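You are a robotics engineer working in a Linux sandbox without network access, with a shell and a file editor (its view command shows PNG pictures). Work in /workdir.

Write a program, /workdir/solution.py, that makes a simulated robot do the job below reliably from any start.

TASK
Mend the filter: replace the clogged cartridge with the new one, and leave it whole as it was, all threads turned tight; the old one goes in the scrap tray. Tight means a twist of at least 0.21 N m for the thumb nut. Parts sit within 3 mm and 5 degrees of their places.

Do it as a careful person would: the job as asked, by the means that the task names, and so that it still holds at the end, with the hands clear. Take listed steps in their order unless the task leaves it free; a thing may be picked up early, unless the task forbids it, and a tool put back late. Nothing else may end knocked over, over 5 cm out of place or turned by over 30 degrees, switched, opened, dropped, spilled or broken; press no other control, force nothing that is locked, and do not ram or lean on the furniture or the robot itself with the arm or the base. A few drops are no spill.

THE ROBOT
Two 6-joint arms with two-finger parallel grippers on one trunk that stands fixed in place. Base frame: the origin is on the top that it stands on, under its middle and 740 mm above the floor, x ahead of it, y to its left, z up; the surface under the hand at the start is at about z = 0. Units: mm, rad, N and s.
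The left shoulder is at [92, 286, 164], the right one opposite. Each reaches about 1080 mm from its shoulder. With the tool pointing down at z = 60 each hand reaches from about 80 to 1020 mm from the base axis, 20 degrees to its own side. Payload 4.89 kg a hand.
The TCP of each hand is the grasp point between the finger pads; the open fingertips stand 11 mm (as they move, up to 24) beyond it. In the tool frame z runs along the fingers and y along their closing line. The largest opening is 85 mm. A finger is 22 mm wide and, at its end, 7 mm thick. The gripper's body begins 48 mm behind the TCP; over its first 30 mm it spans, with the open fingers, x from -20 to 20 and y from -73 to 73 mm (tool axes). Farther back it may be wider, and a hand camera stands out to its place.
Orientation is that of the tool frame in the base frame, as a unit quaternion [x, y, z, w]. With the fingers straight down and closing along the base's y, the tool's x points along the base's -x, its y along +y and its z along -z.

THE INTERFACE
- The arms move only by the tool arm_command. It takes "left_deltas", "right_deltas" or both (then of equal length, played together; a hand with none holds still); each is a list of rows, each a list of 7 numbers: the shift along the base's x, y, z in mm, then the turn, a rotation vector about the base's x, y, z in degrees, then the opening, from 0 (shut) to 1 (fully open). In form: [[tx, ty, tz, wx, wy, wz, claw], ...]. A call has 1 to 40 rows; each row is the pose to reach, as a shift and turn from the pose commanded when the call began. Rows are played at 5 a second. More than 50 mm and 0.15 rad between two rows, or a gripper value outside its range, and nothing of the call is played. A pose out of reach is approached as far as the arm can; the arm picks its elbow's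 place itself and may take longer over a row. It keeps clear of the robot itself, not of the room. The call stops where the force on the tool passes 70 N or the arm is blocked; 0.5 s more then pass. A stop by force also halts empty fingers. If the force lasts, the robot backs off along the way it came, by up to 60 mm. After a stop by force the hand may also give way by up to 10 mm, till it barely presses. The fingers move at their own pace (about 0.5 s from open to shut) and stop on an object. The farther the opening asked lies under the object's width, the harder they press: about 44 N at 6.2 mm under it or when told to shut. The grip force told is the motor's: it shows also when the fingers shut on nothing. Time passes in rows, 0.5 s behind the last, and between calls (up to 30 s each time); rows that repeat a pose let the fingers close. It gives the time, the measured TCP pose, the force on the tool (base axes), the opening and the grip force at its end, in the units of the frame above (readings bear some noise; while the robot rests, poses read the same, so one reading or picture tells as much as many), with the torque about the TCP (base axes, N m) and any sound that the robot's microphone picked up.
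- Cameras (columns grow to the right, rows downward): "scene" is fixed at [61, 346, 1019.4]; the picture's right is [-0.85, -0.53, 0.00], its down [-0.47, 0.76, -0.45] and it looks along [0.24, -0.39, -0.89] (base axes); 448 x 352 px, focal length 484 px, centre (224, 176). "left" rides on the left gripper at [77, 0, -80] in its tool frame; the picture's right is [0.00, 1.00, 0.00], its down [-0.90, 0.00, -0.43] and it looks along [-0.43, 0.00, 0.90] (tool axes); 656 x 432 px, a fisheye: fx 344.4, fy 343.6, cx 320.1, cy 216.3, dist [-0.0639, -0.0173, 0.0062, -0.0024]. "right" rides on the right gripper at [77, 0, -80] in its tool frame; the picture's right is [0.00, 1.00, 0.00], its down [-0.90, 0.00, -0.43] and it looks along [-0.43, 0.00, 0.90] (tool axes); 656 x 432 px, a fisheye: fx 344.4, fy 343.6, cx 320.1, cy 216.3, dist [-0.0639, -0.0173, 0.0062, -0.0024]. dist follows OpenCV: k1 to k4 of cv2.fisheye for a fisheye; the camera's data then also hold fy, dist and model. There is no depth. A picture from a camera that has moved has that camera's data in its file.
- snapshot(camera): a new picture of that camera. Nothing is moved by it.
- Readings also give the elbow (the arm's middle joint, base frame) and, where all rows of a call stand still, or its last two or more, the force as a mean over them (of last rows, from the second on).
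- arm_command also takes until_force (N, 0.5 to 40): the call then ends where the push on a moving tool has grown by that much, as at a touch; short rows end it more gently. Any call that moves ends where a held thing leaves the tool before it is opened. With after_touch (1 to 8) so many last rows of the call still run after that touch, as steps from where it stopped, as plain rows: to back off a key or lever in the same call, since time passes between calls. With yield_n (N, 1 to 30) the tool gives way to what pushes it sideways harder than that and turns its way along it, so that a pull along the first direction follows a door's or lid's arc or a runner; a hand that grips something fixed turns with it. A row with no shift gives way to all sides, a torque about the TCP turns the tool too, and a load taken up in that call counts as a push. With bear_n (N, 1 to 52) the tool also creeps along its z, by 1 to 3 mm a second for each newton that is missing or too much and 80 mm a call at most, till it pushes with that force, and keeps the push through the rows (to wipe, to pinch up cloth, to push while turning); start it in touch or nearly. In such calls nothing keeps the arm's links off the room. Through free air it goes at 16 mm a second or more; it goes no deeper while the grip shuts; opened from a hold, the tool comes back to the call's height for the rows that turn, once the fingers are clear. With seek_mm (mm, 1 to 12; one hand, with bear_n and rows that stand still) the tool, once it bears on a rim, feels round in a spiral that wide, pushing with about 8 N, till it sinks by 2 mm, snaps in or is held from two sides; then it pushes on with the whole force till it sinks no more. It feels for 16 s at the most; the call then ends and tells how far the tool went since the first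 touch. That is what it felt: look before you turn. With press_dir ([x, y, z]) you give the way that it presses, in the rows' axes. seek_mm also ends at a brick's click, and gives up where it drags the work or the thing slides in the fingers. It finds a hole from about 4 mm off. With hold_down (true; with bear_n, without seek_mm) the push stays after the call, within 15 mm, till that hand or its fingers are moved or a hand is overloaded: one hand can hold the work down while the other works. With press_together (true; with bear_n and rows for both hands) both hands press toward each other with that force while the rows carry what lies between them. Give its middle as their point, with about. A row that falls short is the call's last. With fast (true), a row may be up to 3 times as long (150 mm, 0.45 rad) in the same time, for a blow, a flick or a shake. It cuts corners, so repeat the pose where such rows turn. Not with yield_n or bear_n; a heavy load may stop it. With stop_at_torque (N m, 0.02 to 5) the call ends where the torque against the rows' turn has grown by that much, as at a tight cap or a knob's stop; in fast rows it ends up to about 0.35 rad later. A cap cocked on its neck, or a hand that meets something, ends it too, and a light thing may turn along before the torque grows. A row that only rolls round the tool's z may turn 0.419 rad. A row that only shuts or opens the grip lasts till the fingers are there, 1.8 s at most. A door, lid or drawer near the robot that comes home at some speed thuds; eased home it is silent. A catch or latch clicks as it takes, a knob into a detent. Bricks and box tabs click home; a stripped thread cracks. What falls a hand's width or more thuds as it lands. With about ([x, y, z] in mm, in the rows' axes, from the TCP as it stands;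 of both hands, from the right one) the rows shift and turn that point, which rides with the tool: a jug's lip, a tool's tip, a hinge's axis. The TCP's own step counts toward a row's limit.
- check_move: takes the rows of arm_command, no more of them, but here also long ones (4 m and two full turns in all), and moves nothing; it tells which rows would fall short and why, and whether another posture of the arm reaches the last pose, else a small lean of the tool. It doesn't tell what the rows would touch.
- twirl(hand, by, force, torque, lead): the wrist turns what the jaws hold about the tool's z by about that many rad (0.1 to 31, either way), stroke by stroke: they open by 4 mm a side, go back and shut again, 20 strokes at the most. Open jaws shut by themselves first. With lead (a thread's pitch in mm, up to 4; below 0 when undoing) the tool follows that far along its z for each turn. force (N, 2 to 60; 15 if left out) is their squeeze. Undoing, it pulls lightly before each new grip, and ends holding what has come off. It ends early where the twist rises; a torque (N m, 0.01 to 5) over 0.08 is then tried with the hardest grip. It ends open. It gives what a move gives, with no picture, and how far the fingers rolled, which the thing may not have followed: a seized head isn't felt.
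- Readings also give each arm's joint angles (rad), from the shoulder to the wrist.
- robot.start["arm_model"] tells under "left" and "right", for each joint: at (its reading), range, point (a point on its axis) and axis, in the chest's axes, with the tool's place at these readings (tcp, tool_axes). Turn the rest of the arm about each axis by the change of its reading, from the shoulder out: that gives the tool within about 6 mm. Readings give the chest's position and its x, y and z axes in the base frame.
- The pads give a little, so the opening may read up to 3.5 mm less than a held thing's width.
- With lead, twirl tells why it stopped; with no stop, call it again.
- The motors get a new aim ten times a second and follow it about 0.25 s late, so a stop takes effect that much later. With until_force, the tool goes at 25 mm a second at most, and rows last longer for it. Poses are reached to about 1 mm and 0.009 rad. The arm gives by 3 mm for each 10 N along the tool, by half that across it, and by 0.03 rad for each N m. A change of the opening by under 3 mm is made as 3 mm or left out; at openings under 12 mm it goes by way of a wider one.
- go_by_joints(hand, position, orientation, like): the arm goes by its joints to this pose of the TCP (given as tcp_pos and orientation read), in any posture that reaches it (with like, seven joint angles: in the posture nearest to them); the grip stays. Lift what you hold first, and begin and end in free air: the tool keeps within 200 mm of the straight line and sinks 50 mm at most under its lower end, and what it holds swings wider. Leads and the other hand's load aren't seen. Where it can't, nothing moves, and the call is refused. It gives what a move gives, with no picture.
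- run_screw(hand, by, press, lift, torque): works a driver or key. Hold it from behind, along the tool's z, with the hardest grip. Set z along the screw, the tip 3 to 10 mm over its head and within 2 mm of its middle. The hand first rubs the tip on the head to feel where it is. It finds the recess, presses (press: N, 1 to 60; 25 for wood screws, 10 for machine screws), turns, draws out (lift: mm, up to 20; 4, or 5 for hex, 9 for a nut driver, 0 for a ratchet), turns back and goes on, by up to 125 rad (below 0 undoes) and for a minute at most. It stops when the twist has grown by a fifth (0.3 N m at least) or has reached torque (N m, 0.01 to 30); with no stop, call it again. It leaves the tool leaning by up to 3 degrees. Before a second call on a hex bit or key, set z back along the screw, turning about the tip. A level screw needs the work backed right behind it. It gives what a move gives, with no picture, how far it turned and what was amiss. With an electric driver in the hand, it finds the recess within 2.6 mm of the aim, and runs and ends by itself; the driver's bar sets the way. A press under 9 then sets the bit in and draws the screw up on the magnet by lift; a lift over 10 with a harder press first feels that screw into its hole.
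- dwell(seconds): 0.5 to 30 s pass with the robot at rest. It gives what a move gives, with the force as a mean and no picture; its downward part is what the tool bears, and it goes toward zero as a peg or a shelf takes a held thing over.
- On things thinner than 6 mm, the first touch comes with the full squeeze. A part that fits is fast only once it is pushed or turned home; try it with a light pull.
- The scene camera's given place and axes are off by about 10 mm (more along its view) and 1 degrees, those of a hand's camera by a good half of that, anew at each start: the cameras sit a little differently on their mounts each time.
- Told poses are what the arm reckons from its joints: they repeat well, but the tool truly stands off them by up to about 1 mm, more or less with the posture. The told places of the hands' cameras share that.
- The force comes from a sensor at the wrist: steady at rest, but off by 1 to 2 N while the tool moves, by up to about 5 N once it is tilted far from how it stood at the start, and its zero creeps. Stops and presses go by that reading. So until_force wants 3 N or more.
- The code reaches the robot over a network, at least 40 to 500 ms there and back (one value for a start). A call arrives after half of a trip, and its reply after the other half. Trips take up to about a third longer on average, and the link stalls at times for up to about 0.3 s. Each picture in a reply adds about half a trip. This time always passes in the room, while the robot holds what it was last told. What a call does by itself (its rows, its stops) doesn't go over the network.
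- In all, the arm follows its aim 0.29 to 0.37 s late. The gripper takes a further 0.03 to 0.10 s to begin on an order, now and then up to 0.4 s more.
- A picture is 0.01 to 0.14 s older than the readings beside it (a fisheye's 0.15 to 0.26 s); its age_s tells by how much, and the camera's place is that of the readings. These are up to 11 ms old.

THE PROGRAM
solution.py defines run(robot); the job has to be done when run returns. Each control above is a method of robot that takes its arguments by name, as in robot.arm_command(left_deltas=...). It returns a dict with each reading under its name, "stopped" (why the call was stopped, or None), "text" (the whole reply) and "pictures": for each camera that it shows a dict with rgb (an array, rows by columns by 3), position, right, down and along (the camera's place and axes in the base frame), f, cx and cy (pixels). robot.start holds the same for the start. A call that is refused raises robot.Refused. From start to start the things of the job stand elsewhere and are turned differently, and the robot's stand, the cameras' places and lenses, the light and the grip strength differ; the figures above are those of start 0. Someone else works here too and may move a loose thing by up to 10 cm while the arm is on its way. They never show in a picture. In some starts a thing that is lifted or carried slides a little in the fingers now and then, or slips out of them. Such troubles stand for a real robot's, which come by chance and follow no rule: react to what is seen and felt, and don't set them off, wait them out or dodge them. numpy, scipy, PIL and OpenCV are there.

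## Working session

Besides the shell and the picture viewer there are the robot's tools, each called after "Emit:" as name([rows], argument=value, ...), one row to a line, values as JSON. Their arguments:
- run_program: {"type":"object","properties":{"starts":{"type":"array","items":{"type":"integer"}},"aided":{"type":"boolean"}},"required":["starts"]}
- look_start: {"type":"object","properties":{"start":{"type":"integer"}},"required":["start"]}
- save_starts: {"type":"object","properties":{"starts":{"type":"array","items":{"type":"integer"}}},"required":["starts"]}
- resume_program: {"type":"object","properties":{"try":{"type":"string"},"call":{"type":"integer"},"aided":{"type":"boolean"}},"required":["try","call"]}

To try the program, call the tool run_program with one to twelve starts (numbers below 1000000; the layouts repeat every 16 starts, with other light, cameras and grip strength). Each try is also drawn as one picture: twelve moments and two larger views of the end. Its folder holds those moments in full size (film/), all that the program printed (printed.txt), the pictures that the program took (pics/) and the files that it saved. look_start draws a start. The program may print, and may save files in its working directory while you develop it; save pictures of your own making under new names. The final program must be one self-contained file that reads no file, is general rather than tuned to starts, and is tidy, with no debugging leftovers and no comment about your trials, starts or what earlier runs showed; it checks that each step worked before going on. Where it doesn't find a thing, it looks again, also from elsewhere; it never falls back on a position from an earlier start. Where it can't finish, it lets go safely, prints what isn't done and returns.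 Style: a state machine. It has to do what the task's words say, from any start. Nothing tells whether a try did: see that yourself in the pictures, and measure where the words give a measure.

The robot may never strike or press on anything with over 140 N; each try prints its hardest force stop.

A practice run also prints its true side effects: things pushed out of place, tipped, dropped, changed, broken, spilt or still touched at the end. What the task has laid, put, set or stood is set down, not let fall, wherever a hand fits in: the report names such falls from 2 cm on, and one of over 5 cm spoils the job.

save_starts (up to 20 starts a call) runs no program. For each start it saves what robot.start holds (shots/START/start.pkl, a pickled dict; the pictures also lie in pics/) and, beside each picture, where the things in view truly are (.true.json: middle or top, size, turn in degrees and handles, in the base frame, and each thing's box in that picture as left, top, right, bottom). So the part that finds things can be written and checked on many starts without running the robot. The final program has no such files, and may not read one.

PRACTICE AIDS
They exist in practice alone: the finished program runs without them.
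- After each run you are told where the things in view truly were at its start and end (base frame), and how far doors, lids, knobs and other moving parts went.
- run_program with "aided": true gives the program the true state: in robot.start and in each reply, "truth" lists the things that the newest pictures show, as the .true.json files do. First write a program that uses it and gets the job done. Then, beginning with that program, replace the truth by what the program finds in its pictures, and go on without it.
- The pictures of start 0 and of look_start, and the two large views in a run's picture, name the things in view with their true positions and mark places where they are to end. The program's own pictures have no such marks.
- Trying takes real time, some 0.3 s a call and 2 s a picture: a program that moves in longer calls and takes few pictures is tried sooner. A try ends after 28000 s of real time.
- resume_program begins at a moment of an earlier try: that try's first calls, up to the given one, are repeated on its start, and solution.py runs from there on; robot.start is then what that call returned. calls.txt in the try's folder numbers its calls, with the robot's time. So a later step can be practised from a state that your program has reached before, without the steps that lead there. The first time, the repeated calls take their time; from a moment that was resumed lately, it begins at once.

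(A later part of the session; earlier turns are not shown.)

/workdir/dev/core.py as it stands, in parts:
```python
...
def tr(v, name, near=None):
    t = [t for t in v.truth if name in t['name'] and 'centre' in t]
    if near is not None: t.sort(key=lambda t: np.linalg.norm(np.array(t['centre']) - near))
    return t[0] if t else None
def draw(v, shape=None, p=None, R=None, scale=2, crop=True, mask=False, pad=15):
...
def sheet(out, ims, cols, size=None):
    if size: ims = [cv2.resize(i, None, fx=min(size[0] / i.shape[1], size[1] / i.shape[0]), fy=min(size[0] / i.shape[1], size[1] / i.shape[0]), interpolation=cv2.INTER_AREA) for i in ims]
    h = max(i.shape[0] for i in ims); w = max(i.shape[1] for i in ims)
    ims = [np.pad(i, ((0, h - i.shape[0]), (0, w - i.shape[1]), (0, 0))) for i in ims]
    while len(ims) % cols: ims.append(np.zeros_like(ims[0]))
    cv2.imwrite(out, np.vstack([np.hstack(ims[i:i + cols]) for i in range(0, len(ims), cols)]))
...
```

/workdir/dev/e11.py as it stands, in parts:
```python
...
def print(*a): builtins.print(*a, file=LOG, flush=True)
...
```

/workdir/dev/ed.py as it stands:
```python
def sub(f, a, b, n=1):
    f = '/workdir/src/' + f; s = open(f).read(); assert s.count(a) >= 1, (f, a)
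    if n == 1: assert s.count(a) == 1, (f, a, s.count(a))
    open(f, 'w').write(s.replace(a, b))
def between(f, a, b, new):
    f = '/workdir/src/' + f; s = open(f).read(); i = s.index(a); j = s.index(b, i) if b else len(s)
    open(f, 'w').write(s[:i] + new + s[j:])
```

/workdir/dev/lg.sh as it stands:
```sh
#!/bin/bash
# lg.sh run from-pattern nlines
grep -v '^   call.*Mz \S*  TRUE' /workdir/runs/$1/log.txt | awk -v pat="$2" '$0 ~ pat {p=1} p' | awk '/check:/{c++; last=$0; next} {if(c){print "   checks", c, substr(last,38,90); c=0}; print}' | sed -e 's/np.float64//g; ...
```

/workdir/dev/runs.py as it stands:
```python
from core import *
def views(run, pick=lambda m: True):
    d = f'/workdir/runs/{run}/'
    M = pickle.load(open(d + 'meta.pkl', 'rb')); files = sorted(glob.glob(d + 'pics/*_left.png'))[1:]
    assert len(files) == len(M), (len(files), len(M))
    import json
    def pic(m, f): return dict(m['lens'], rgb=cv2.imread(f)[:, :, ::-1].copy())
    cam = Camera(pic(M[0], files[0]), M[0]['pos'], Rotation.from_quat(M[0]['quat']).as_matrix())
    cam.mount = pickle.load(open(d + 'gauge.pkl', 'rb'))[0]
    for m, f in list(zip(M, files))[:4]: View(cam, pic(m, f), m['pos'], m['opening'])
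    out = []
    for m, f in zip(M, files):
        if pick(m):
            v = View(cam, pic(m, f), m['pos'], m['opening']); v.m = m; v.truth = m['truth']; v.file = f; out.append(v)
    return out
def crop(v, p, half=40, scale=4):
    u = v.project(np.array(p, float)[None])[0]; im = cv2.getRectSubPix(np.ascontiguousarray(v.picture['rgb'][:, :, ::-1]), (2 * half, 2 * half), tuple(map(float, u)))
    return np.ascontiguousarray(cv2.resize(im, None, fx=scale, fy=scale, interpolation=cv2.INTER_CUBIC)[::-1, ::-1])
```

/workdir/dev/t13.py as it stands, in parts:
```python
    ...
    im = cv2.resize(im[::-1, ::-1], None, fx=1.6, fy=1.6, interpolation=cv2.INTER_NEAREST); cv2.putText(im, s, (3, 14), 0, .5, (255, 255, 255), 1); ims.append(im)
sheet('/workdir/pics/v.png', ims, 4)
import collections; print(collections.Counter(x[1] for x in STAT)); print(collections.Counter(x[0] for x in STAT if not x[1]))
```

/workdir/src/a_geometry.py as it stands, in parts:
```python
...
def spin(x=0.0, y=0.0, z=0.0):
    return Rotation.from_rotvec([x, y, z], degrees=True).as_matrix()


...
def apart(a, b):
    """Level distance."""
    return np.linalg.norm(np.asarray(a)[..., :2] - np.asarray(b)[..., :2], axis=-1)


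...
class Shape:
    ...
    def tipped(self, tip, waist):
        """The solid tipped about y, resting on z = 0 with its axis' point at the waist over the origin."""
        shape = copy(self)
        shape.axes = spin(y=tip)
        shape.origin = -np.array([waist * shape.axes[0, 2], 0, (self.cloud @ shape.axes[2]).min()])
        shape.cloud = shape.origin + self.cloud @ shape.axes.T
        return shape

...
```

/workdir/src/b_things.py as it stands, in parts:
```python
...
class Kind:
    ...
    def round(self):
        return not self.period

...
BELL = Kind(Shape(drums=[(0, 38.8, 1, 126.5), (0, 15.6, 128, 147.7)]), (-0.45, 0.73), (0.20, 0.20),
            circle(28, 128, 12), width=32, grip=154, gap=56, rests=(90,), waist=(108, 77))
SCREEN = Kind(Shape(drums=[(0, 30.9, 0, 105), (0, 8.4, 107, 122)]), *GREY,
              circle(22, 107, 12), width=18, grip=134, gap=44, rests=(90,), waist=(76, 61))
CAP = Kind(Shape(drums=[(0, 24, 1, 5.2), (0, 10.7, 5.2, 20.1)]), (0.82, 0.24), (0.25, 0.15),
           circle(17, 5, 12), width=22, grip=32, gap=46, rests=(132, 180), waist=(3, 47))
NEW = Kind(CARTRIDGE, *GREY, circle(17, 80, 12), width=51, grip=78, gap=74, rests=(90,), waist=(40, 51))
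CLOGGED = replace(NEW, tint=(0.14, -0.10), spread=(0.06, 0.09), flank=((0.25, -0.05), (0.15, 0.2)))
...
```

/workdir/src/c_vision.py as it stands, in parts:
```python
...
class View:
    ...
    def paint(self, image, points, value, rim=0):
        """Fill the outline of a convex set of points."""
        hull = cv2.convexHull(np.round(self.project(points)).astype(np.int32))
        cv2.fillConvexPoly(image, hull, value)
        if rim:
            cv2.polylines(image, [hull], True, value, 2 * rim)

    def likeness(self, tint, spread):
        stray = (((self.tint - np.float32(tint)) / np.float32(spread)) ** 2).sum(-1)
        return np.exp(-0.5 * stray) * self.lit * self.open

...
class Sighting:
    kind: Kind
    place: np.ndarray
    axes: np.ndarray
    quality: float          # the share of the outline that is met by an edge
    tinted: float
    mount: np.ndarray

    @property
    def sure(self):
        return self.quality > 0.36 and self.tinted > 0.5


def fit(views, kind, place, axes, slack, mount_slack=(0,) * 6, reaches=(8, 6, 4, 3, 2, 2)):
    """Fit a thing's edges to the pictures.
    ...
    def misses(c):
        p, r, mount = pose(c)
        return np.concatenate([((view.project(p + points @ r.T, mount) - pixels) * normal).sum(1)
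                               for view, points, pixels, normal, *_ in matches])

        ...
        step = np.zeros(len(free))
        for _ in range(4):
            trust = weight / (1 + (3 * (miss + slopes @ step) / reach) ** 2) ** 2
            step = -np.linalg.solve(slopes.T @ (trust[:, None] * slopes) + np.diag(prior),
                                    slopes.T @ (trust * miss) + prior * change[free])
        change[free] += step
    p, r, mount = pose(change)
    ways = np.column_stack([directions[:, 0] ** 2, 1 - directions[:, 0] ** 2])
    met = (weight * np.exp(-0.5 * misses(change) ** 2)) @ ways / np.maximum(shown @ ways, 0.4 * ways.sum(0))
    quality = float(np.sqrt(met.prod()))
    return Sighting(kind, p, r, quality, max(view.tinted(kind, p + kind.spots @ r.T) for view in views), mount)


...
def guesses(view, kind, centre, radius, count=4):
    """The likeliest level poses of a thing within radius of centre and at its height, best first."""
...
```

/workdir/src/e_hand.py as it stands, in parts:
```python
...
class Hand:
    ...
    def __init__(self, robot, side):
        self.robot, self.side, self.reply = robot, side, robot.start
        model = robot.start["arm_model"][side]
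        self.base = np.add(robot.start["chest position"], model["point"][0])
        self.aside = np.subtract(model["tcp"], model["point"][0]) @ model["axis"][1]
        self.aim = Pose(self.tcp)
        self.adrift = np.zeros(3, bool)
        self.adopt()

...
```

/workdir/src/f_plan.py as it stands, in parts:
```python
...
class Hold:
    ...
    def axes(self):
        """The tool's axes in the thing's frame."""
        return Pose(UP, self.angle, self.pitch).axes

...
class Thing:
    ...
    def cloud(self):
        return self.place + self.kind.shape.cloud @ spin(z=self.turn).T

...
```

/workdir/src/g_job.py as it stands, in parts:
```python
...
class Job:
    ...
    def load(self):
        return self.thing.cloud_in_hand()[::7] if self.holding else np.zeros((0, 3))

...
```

View /workdir/runs/018_start13/film.png

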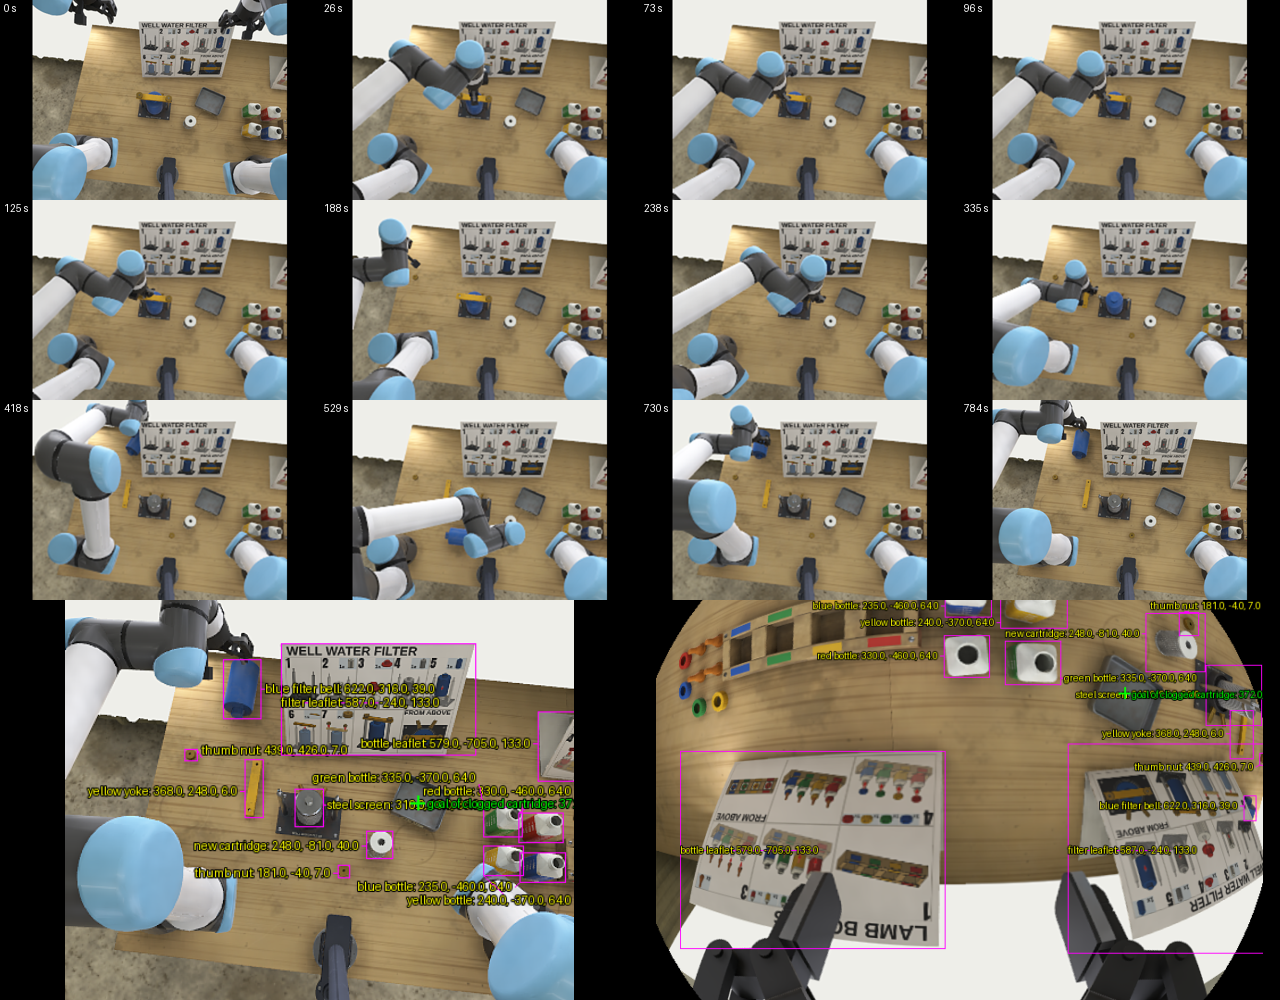

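```bash
cd /workdir/dev && cat > t14.py <<'EOF'
from runs import *
ims = []
for run, calls, kind in (('018_start13', (147, 151, 162, 184), BELL), ('018_start7', (170, 173), SCREEN), ('018_start2', (165, 168), SCREEN), ('017_start2', (139,), BELL)):
    for v in views(run, lambda m: m['call'] in calls):
        im = draw(v, scale=1); cv2.putText(im, f"{run} {v.m['call']}", (5, 15), 0, .5, (0, 255, 255), 1); ims.append(im)
sheet('/workdir/pics/v.png', ims, 3)
st = pickle.load(open('/workdir/shots/0/start.pkl', 'rb')); m = st['arm_model']['left']
for k in m: print(k, np.round(m[k], 2).tolist())
EOF
python3 t14.py; cd ..; dev/lg.sh 018_start13 'fit#184' 30
```

```text
at [-0.24, -0.18, 0.0, 1.71, 1.53, 1.57, -0.23]
range [[-2.97, 2.97], [-1.66, 1.95], [0.0, 0.0], [0.03, 2.86], [-1.15, 4.76], [-2.97, 2.97], [-3.05, 3.05]]
point [[60.0, 420.0, 0.0], [92.3, 285.8, 0.0], [92.3, 285.8, 0.0], [-14.4, 394.9, 417.8], [366.3, 486.6, 435.5], [396.1, 363.1, 435.5], [493.4, 386.6, 335.6]]
axis [[0.0, 0.0, -1.0], [-0.23, 0.97, 0.0], [0.0, 0.0, 0.0], [-0.23, 0.97, 0.0], [0.23, -0.97, 0.0], [0.97, 0.23, 0.0], [-0.0, -0.0, 1.0]]
 fit#184 90 [152.8 79.4 0. ] h -90 d=[ 0.8 -0.6 0. ] lean 0.0 q 0.38 tint 0.84 TRUE [153.0, 140.0] z-17.0 tilt 90 yaw -180.0
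 fit#184 90 [152.8 80. 0.2] h -90 d=[-0. 0.6 0.2] lean 0.5 q 0.51 tint 0.84 TRUE [153.0, 140.0] z-17.0 tilt 90 yaw -180.0
GRIP bell/TABLE t=494.6 call=184 aim=[152. 78.9 110.6] yaw=90 pitch=30 place=[152.8 79.4 0. ] tip=90 turn=-90
 fit#187 90 [152.6 80.9 0. ] h -90 d=[-0.1 1.5 0. ] lean 0.0 q 0.03 tint 0.00 TRUE [153.0, 140.0] z-17.0 tilt 90 yaw -180.0
LOCATE bell/TABLE t=500.4 call=187 aim=[152.8 78.3 40.6] yaw=90 pitch=30 place=[152.8 79.4 0. ] tip=90 turn=-90
 fit#190 90 [153. 79.8 0. ] h -90 d=[0.3 0.4 0. ] lean 0.0 q 0.37 tint 0.84 TRUE [153.0, 140.0] z-17.0 tilt 90 yaw -180.0
 fit#190 90 [153. 80.1 0.4] h -90 d=[-0.1 0.3 0.4] lean 0.5 q 0.52 tint 0.84 TRUE [153.0, 140.0] z-17.0 tilt 90 yaw -180.0
GRIP bell/TABLE t=503.4 call=190 aim=[152.8 78.3 110.6] yaw=90 pitch=30 place=[153. 79.8 0. ] tip=90 turn=-90
 fit#193 90 [152.6 80.7 0. ] h -90 d=[-0.5 0.8 0. ] lean 0.0 q 0.04 tint 0.00 TRUE [153.0, 140.0] z-17.0 tilt 90 yaw -180.0
LOCATE bell/TABLE t=509.1 call=193 aim=[153. 78.7 40.6] yaw=90 pitch=30 place=[153. 79.8 0. ] tip=90 turn=-90
 fit#196 90 [152.9 79.8 0. ] h -90 d=[-0.2 -0. 0. ] lean 0.0 q 0.38 tint 0.86 TRUE [153.0, 140.0] z-17.0 tilt 90 yaw -180.0
 fit#196 90 [152.8 80.5 0.2] h -90 d=[-0.1 0.7 0.2] lean 0.5 q 0.51 tint 0.86 TRUE [153.0, 140.0] z-17.0 tilt 90 yaw -180.0
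GRIP bell/TABLE t=512.0 call=196 aim=[153. 78.7 110.6] yaw=90 pitch=30 place=[152.9 79.8 0. ] tip=90 turn=-90
 fit#199 90 [151.3 80.5 0. ] h -90 d=[-1.6 0.8 0. ] lean 0.0 q 0.03 tint 0.00 TRUE [153.0, 140.0] z-17.0 tilt 90 yaw -180.0
LOCATE bell/TABLE t=517.7 call=199 aim=[152.9 78.7 40.6] yaw=90 pitch=30 place=[152.9 79.8 0. ] tip=90 turn=-90
 fit#202 90 [152.7 79.8 0. ] h -90 d=[-0.2 -0. 0. ] lean 0.0 q 0.37 tint 0.85 TRUE [153.0, 140.0] z-17.0 tilt 90 yaw -180.0
 fit#202 90 [152.6 80.4 0.3] h -90 d=[-0.1 0.6 0.3] lean 0.6 q 0.51 tint 0.84 TRUE [153.0, 140.0] z-17.0 tilt 90 yaw -180.0
GRIP bell/TABLE t=520.5 call=202 aim=[152.9 78.7 110.6] yaw=90 pitch=30 place=[152.7 79.8 0. ] tip=90 turn=-90
 fit#205 90 [152.2 81. 0. ] h -90 d=[-0.5 1.3 0. ] lean 0.0 q 0.04 tint 0.00 TRUE [153.0, 140.0] z-17.0 tilt 90 yaw -180.0
LOCATE bell/TABLE t=526.2 call=205 aim=[152.7 78.7 40.6] yaw=90 pitch=30 place=[152.7 79.8 0. ] tip=90 turn=-90
 fit#208 90 [152.8 79.9 0. ] h -90 d=[0.1 0.1 0. ] lean 0.0 q 0.37 tint 0.86 TRUE [153.0, 140.0] z-17.0 tilt 90 yaw -180.0
 fit#208 90 [152.7 80.2 0.3] h -90 d=[-0.1 0.3 0.3] lean 0.5 q 0.52 tint 0.86 TRUE [153.0, 140.0] z-17.0 tilt 90 yaw -180.0
GRIP bell/TABLE t=529.1 call=208 aim=[152.7 78.7 110.6] yaw=90 pitch=30 place=[152.8 79.9 0. ] tip=90 turn=-90
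 fit#211 90 [152.5 80.2 0. ] h -90 d=[-0.3 0.3 0. ] lean 0.0 q 0.04 tint 0.00 TRUE [153.0, 140.0] z-17.0 tilt 90 yaw -180.0
LOCATE bell/TABLE t=534.8 call=211 aim=[152.8 78.8 40.6] yaw=90 pitch=30 place=[152.8 79.9 0. ] tip=90 turn=-90
 fit#214 90 [152.9 79.9 0. ] h -90 d=[0.1 0. 0. ] lean 0.0 q 0.35 tint 0.85 TRUE [153.0, 140.0] z-17.0 tilt 90 yaw -180.0
 fit#214 90 [152.7 80.2 0.4] h -90 d=[-0.1 0.3 0.4] lean 0.6 q 0.52 tint 0.85 TRUE [153.0, 140.0] z-17.0 tilt 90 yaw -180.0
SEARCH bell/TABLE t=537.8 call=214 aim=[152.8 78.8 110.6] yaw=90 pitch=30 place=[152.8 79.9 0. ] tip=90 turn=-90
 spot#218 bell True [152.5 173.5 0. ] tip 90 turn -270 TRUE [153.0, 140.0] z-17.0 tilt 90 yaw -180.0
LOCATE bell/TABLE t=547.4 call=218 aim=[152.8 78.8 320. ] yaw=-53 pitch=0 place=[152.5 173.5 0. ] tip=90 turn=-270Traceback (most recent call last):
  File "/workdir/dev/t14.py", line 8, in <module>
    for k in m: print(k, np.round(m[k], 2).tolist())
                         ~~~~~~~~^^^^^^^^^
    return _wrapfunc(a, 'round', decimals=decimals, out=out)
    return _wrapit(obj, method, *args, **kwds)
    result = getattr(arr, method)(*args, **kwds)
numpy._core._exceptions._UFuncOutputCastingError: Cannot cast ufunc 'multiply' output from dtype('float64') to dtype('bool') with casting rule 'same_kind'
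```

View /workdir/pics/v.png

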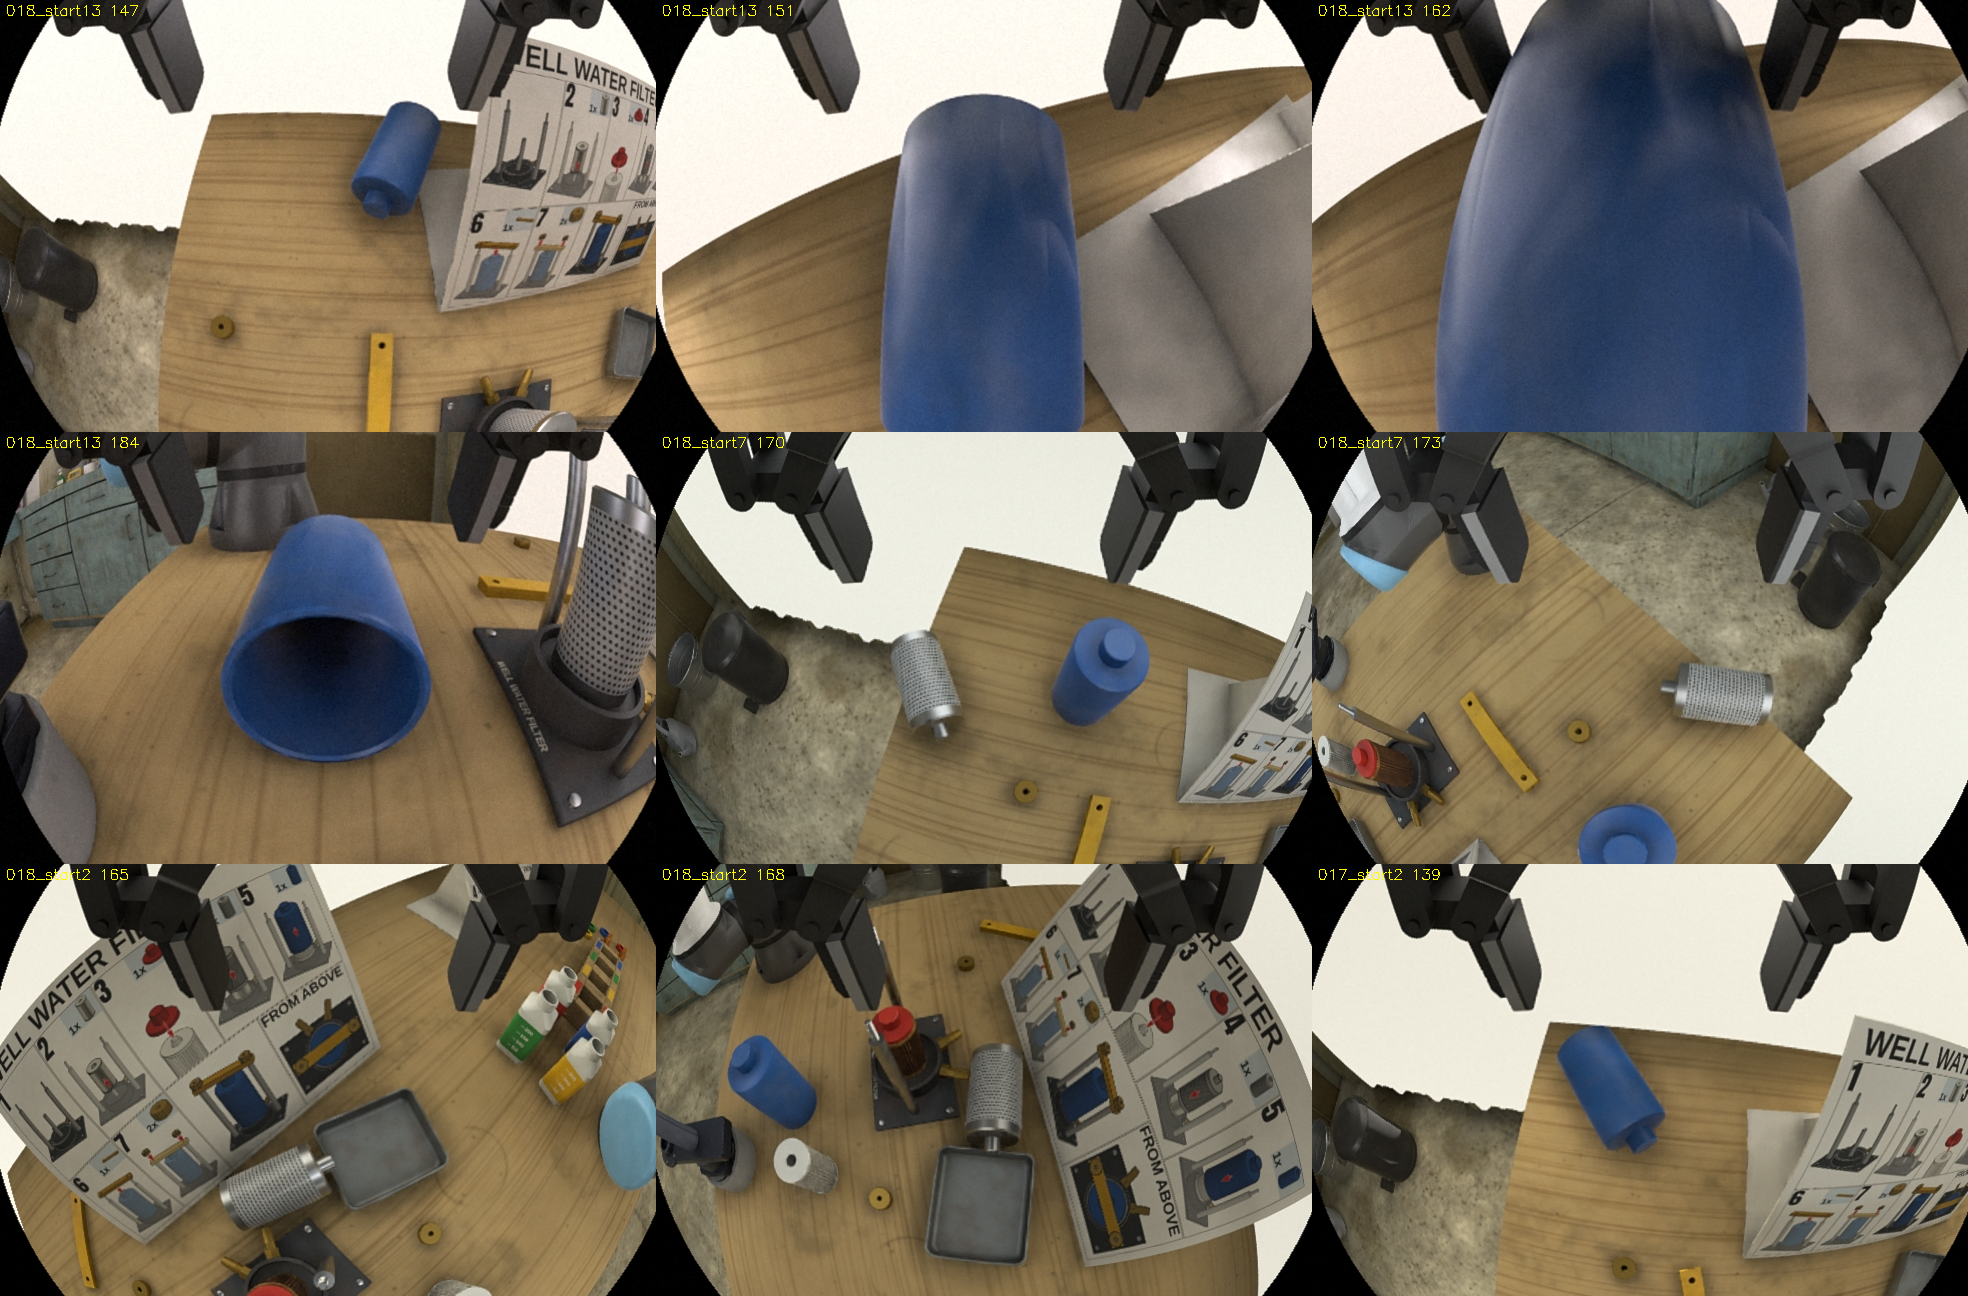

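```bash
cd /workdir/dev && cat > /tmp/e4.py <<'EOF'
import sys; sys.path.insert(0, '/workdir/dev')
from ed import *
C = 'c_vision.py'
sub(C, '''    tinted: float
    mount: np.ndarray
''', '''    evidence: float         # the points of the outline that are met, against those that aren't
    tinted: float
    mount: np.ndarray
''')
sub(C, '''    met = (weight * np.exp(-0.5 * misses(change) ** 2)) @ ways / np.maximum(shown @ ways, 0.4 * ways.sum(0))
    quality = float(np.sqrt(met.prod()))
    return Sighting(kind, p, r, quality, max(view.tinted(kind, p + kind.spots @ r.T) for view in views), mount)
''', '''    met = weight * np.exp(-0.5 * misses(change) ** 2)
    quality = np.sqrt((met @ ways / np.maximum(shown @ ways, 0.4 * ways.sum(0))).prod())
    tinted = max(view.tinted(kind, p + kind.spots @ r.T) for view in views)
    return Sighting(kind, p, r, quality, (met - 0.3 * shown).sum(), tinted, mount)
''')
EOF
python3 /tmp/e4.py; cat > t15.py <<'EOF'
from runs import *
import pickle
KN = {'screen': (SCREEN, 'screen'), 'bell': (BELL, 'bell'), 'clogged cartridge': (CLOGGED, 'clogged'), 'new cartridge': (NEW, 'new cart'), 'end cap': (CAP, 'cap')}
def halo(v, s):
    h = np.zeros_like(v.open); pts = s.place + s.kind.shape.cloud @ s.axes.T
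    v.paint(h, pts, 1.0, rim=12); v.paint(h, pts, 0.0, rim=4)
    return (h * v.likeness(s.kind.tint, s.kind.spread)).sum() / max((h * v.open).sum(), 1)
for run in sys.argv[1:]:
    vs = [v for v in views(run, lambda m: m['state'] == 'search' and m['thing'] in KN)]
    seenpos = []
    for v in vs[:14]:
        up, nm = KN[v.m['thing']]; T = tr(v, nm); out = []; t0 = time.time()
        for tip in (0, *up.rests):
            k = tipped(up, tip)
            G = guesses(v, k, v.tcp * [1, 1, 0], 330)
            if tip and k.period == 360:
                mid = k.shape.origin[0] + np.mean(up.shape.drums[0][2:])
                G += [(p + 2 * mid * r[:, 0], r @ spin(z=180)) for p, r in G]
            for g in G:
                s = fit([v], k, *g, (10, 10, 0, 0, 0, 0 if k.round else 5), reaches=(5, 3, 2, 2))
                if s.quality < .33 or s.tinted < .4: continue
                c = s.place + s.axes @ ((k.shape.cloud.min(0) + k.shape.cloud.max(0)) / 2)
                e = apart(c, T['centre']) if T else 999
                out.append(f"{'OK ' if e < 6 and abs(T['tilt'] - tip) < 20 else 'rev' if e < 30 else 'no '} t{tip} q{s.quality:.2f} e{s.evidence:.0f} t{s.tinted:.2f} h{halo(v, s):.2f}" + ('' if e < 30 else f" @{c[0]:.0f},{c[1]:.0f}"))
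        print(run, v.m['call'], nm, T and T['tilt'], f'{time.time() - t0:.1f}s', ' | '.join(dict.fromkeys(out)))
EOF
python3 t15.py 016_start109 017_start2 018_start2 018_start7 018_start13 2>&1 | cut -c1-330
```

```text
016_start109 264 screen 88 1.3s rev t90 q0.47 e31 t0.96 h0.18 | OK  t90 q0.40 e18 t0.94 h0.24 | OK  t90 q0.52 e40 t0.94 h0.18 | rev t90 q0.38 e9 t0.92 h0.33
016_start109 267 screen 88 1.1s rev t0 q0.36 e12 t0.89 h0.42 | rev t90 q0.57 e44 t0.96 h0.10 | OK  t90 q0.49 e27 t0.95 h0.10 | no  t90 q0.34 e18 t0.81 h0.22 @311,84 | OK  t90 q0.60 e39 t0.96 h0.09 | rev t90 q0.54 e26 t0.96 h0.25
016_start109 281 screen 88 1.1s rev t90 q0.35 e2 t0.98 h0.18 | OK  t90 q0.42 e27 t0.98 h0.20 | no  t90 q0.43 e19 t0.92 h0.38 @627,203 | OK  t90 q0.39 e10 t0.98 h0.19 | rev t90 q0.34 e7 t0.98 h0.20 | rev t90 q0.40 e16 t0.92 h0.33
016_start109 284 screen 88 0.8s rev t90 q0.53 e48 t0.98 h0.11 | OK  t90 q0.56 e52 t0.98 h0.12
016_start109 287 screen 88 0.9s no  t0 q0.44 e32 t0.69 h0.54 @568,-143 | no  t90 q0.43 e27 t0.84 h0.19 @283,130 | no  t90 q0.36 e33 t0.77 h0.50 @591,138 | no  t90 q0.38 e27 t0.75 h0.57 @606,118 | no  t90 q0.43 e23 t0.81 h0.22 @283,113 | no  t90 q0.38 e19 t0.65 h0.56 @607,135
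016_start109 290 screen 88 0.7s no  t0 q0.34 e14 t0.91 h0.03 @235,-354 | no  t90 q0.47 e36 t0.72 h0.23 @281,59 | no  t90 q0.37 e9 t0.77 h0.24 @281,111 | no  t90 q0.49 e33 t0.80 h0.25 @281,76 | no  t90 q0.35 e4 t0.85 h0.28 @281,94 | no  t90 q0.35 e15 t0.58 h0.46 @521,32
016_start109 293 screen 88 1.2s no  t90 q0.42 e15 t0.88 h0.13 @228,-408 | no  t90 q0.49 e26 t0.79 h0.11 @226,-414 | no  t90 q0.34 e33 t0.81 h0.68 @649,214 | no  t90 q0.44 e17 t0.66 h0.13 @225,-425 | no  t90 q0.48 e31 t0.75 h0.11 @229,-400 | rev t90 q0.35 e20 t0.81 h0.64
016_start109 296 screen 88 0.8s rev t90 q0.47 e29 t0.98 h0.15 | OK  t90 q0.53 e39 t0.97 h0.16 | OK  t90 q0.53 e41 t0.97 h0.16 | rev t90 q0.48 e30 t0.98 h0.15
016_start109 299 screen 88 0.9s no  t90 q0.43 e41 t0.91 h0.53 @-72,346 | no  t90 q0.44 e22 t0.78 h0.17 @321,145 | no  t90 q0.45 e40 t0.90 h0.48 @-80,331 | no  t90 q0.44 e21 t0.70 h0.17 @304,145
016_start109 302 screen None 0.7s no  t0 q0.34 e10 t0.80 h0.06 @328,-358 | no  t90 q0.49 e26 t0.85 h0.18 @302,43 | no  t90 q0.57 e31 t0.65 h0.18 @319,43
016_start109 305 screen 88 0.8s no  t0 q0.40 e27 t0.95 h0.06 @244,-362 | no  t0 q0.35 e18 t0.93 h0.02 @334,-365 | no  t0 q0.35 e10 t0.94 h0.21 @330,-450 | no  t90 q0.34 e7 t0.80 h0.11 @372,-145 | no  t90 q0.37 e18 t0.67 h0.10 @388,-151
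016_start109 309 screen 88 1.0s no  t0 q0.34 e9 t0.92 h0.08 @245,-360 | no  t0 q0.33 e6 t0.75 h0.10 @238,-378 | no  t90 q0.48 e32 t0.93 h0.14 @226,-411 | no  t90 q0.48 e25 t0.87 h0.14 @223,-428 | no  t90 q0.33 e12 t0.94 h0.08 @372,-147 | no  t90 q0.40 e20 t0.93 h0.15 @229,-433 | no  t90 q0.48 e31 t0.93 h0.14 @226,-411 | no  t90 
016_start109 312 screen None 1.0s no  t90 q0.38 e10 t0.96 h0.10 @370,-212 | no  t90 q0.34 e8 t0.73 h0.10 @354,-206 | no  t90 q0.38 e10 t0.86 h0.11 @506,-178 | no  t90 q0.36 e7 t0.73 h0.10 @354,-206 | no  t90 q0.34 e7 t0.97 h0.10 @370,-213 | no  t90 q0.38 e9 t0.52 h0.14 @504,-162
016_start109 316 screen 88 0.9s rev t90 q0.37 e32 t0.99 h0.12 | OK  t90 q0.38 e30 t0.99 h0.12
017_start2 139 bell 90 0.5s OK  t90 q0.68 e93 t0.74 h0.01 | rev t90 q0.68 e78 t0.70 h0.05 | rev t90 q0.35 e-0 t0.73 h0.10 | rev t90 q0.68 e78 t0.71 h0.04 | OK  t90 q0.41 e14 t0.75 h0.07
017_start2 223 clogged 90 0.3s OK  t90 q0.52 e23 t0.89 h0.24
017_start2 262 clogged 90 0.3s OK  t90 q0.48 e23 t0.86 h0.24
017_start2 298 clogged 90 0.3s OK  t90 q0.49 e29 t0.89 h0.23
018_start2 165 screen 86 1.2s rev t0 q0.34 e9 t0.95 h0.44 | no  t90 q0.35 e18 t0.93 h0.24 @350,-125 | no  t90 q0.33 e19 t0.95 h0.36 @369,-120 | no  t90 q0.36 e15 t0.94 h0.25 @366,-131
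018_start2 168 screen 86 1.1s OK  t90 q0.49 e43 t0.99 h0.26 | rev t90 q0.51 e41 t0.99 h0.25 | no  t90 q0.42 e23 t0.91 h0.42 @354,-95 | rev t90 q0.51 e42 t0.99 h0.25 | OK  t90 q0.49 e42 t0.99 h0.26 | no  t90 q0.35 e9 t0.90 h0.43 @350,-107
018_start2 171 screen 86 0.8s no  t0 q0.39 e29 t0.88 h0.08 @339,-360 | no  t90 q0.37 e16 t0.91 h0.23 @370,-131 | rev t90 q0.36 e14 t0.96 h0.14 | no  t90 q0.37 e15 t0.93 h0.23 @354,-126
018_start2 174 screen 86 1.5s no  t0 q0.39 e29 t0.87 h0.08 @337,-360 | no  t90 q0.37 e12 t0.95 h0.23 @355,-125 | no  t90 q0.33 e11 t0.91 h0.23 @370,-130
018_start2 182 screen 86 1.1s rev t90 q0.53 e52 t0.95 h0.31 | OK  t90 q0.58 e56 t0.97 h0.31
018_start2 185 screen 86 0.8s no  t90 q0.38 e20 t0.97 h0.35 @347,-95 | OK  t90 q0.56 e65 t0.98 h0.51 | no  t90 q0.35 e11 t0.95 h0.41 @351,-81 | rev t90 q0.50 e35 t0.98 h0.44
018_start2 193 screen 86 1.0s no  t90 q0.38 e15 t0.94 h0.24 @351,-128 | no  t90 q0.36 e8 t0.94 h0.25 @368,-133 | no  t90 q0.40 e21 t0.93 h0.50 @382,-103
018_start2 196 screen 86 0.9s OK  t90 q0.52 e36 t0.98 h0.38 | no  t90 q0.36 e6 t0.98 h0.37 @544,530 | no  t90 q0.36 e6 t0.98 h0.41 @562,529 | rev t90 q0.34 e21 t0.94 h0.36 | rev t90 q0.47 e28 t0.96 h0.37 | no  t90 q0.39 e11 t0.98 h0.37 @560,529 | no  t90 q0.39 e11 t0.98 h0.42 @578,529
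018_start2 199 screen 86 0.9s rev t90 q0.40 e29 t0.96 h0.41 | rev t90 q0.34 e19 t0.97 h0.48 | OK  t90 q0.43 e31 t0.97 h0.41 | rev t90 q0.36 e22 t0.97 h0.47
018_start2 202 screen 86 0.8s no  t0 q0.34 e11 t0.84 h0.05 @327,-354 | no  t90 q0.40 e28 t0.96 h0.41 @352,-80 | no  t90 q0.41 e29 t0.97 h0.33 @347,-96 | OK  t90 q0.42 e38 t0.97 h0.44 | no  t90 q0.38 e34 t0.98 h0.59 @373,-87 | no  t90 q0.41 e29 t0.97 h0.34 @347,-96 | no  t90 q0.40 e27 t0.96 h0.41 @352,-80 | rev t90 q0.54 e39 t0.9
018_start2 205 screen 86 1.1s no  t0 q0.36 e19 t0.83 h0.07 @242,-372 | no  t90 q0.35 e24 t0.93 h0.27 @350,-121 | no  t90 q0.41 e27 t0.94 h0.24 @365,-132 | no  t90 q0.37 e28 t0.94 h0.27 @367,-127 | no  t90 q0.34 e26 t0.90 h0.29 @383,-74 | no  t90 q0.40 e25 t0.93 h0.24 @349,-127
018_start2 213 screen 86 0.9s OK  t90 q0.51 e34 t0.98 h0.32 | rev t90 q0.45 e26 t0.97 h0.33 | rev t90 q0.45 e27 t0.97 h0.32 | OK  t90 q0.50 e34 t0.98 h0.33
018_start2 216 screen 86 1.0s 
018_start2 219 screen 86 0.7s no  t0 q0.37 e18 t0.68 h0.07 @340,-375
018_start7 131 bell 0 0.5s 
018_start7 170 screen 90 1.0s rev t0 q0.35 e14 t0.85 h0.25 | rev t90 q0.44 e22 t0.98 h0.17 | OK  t90 q0.40 e12 t0.98 h0.15 | rev t90 q0.40 e15 t0.97 h0.26 | no  t90 q0.39 e9 t0.96 h0.36 @551,503 | OK  t90 q0.44 e24 t0.98 h0.16 | rev t90 q0.44 e19 t0.97 h0.16 | no  t90 q0.39 e8 t0.95 h0.28 @547,499 | rev t90 q0.33 e-1 t0.97 h0.29
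018_start7 173 screen 90 0.9s OK  t90 q0.61 e64 t0.98 h0.05 | rev t90 q0.61 e58 t0.99 h0.08 | rev t90 q0.49 e35 t0.92 h0.09 | OK  t90 q0.62 e64 t0.98 h0.05 | no  t90 q0.52 e37 t0.80 h0.16 @542,495
018_start7 176 screen 90 0.9s rev t0 q0.35 e6 t0.97 h0.27 | rev t0 q0.39 e13 t0.94 h0.46 | OK  t90 q0.66 e55 t0.97 h0.02 | rev t90 q0.65 e47 t0.97 h0.06 | rev t90 q0.41 e24 t0.90 h0.07 | OK  t90 q0.52 e33 t0.90 h0.03 | rev t90 q0.64 e47 t0.97 h0.06 | OK  t90 q0.67 e55 t0.97 h0.02 | rev t90 q0.51 e31 t0.89 h0.12
018_start7 179 screen 90 1.2s rev t0 q0.35 e16 t0.91 h0.25 | rev t0 q0.33 e14 t0.97 h0.26 | rev t0 q0.36 e19 t0.92 h0.38 | OK  t90 q0.68 e72 t0.99 h0.05 | rev t90 q0.53 e34 t0.93 h0.05 | rev t90 q0.45 e21 t0.91 h0.17 | rev t90 q0.64 e55 t0.99 h0.09 | rev t90 q0.45 e23 t0.97 h0.10 | OK  t90 q0.46 e22 t0.86 h0.13
018_start7 182 screen 90 1.1s OK  t90 q0.54 e45 t0.98 h0.11 | rev t90 q0.50 e32 t0.99 h0.15 | no  t90 q0.48 e36 t0.96 h0.37 @539,494 | OK  t90 q0.54 e46 t0.98 h0.11 | no  t90 q0.45 e26 t0.95 h0.38 @553,504
018_start7 185 screen 90 0.8s OK  t90 q0.64 e70 t0.98 h0.34 | rev t90 q0.67 e65 t0.98 h0.34 | rev t90 q0.46 e20 t0.98 h0.37 | OK  t90 q0.63 e70 t0.98 h0.34 | rev t90 q0.42 e14 t0.98 h0.37
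018_start7 188 screen 90 1.0s rev t90 q0.48 e34 t0.99 h0.18 | OK  t90 q0.54 e45 t0.99 h0.18 | no  t90 q0.34 e5 t0.89 h0.81 @610,2 | OK  t90 q0.49 e39 t0.99 h0.18 | rev t90 q0.51 e31 t0.97 h0.18
018_start7 191 screen 90 0.8s no  t0 q0.35 e12 t0.68 h0.00 @203,-13 | OK  t90 q0.56 e50 t0.98 h0.25 | rev t90 q0.58 e48 t0.98 h0.25 | rev t90 q0.59 e48 t0.98 h0.25 | OK  t90 q0.56 e51 t0.98 h0.25
018_start7 194 screen 90 0.8s no  t0 q0.33 e6 t0.94 h0.73 @594,66 | OK  t90 q0.61 e63 t0.98 h0.41 | rev t90 q0.62 e53 t0.98 h0.41 | rev t90 q0.49 e28 t0.98 h0.45 | rev t90 q0.62 e53 t0.98 h0.42 | rev t90 q0.50 e27 t0.98 h0.44
018_start7 197 screen 90 0.8s no  t0 q0.35 e14 t0.85 h0.05 @327,-353 | no  t90 q0.33 e1 t0.97 h0.43 @351,-139
018_start7 200 screen 90 1.1s no  t0 q0.35 e16 t0.85 h0.06 @242,-371 | no  t0 q0.33 e10 t0.75 h0.00 @330,-361 | no  t90 q0.44 e39 t0.97 h0.42 @362,-130 | no  t90 q0.34 e22 t0.95 h0.29 @339,-168 | no  t90 q0.47 e44 t0.97 h0.38 @361,-147
018_start7 208 screen 90 0.8s no  t90 q0.37 e9 t0.82 h0.32 @506,119 | no  t90 q0.34 e1 t0.75 h0.35 @521,119
018_start7 211 screen 90 1.0s no  t90 q0.46 e51 t0.95 h0.56 @-66,343 | no  t90 q0.37 e26 t0.98 h0.19 @340,-101 | no  t90 q0.48 e48 t0.94 h0.51 @-73,328 | no  t90 q0.37 e20 t0.97 h0.19 @356,-102
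018_start13 147 bell 90 0.5s OK  t90 q0.72 e111 t0.85 h0.02 | rev t90 q0.74 e91 t0.91 h0.02 | rev t90 q0.34 e-2 t0.89 h0.05 | rev t90 q0.38 e7 t0.80 h0.05 | OK  t90 q0.72 e110 t0.85 h0.02 | OK  t90 q0.37 e8 t0.93 h0.04 | no  t90 q0.34 e5 t0.86 h0.10 @677,218
018_start13 218 bell 90 0.5s OK  t90 q0.78 e95 t0.75 h0.00 | rev t90 q0.66 e68 t0.71 h0.06 | OK  t90 q0.41 e41 t0.75 h0.00
018_start13 248 bell 90 0.5s OK  t90 q0.65 e82 t0.85 h0.00 | rev t90 q0.63 e65 t0.81 h0.05 | no  t90 q0.47 e26 t0.82 h0.11 @656,316 | OK  t90 q0.64 e77 t0.85 h0.00 | rev t90 q0.39 e9 t0.82 h0.06
```

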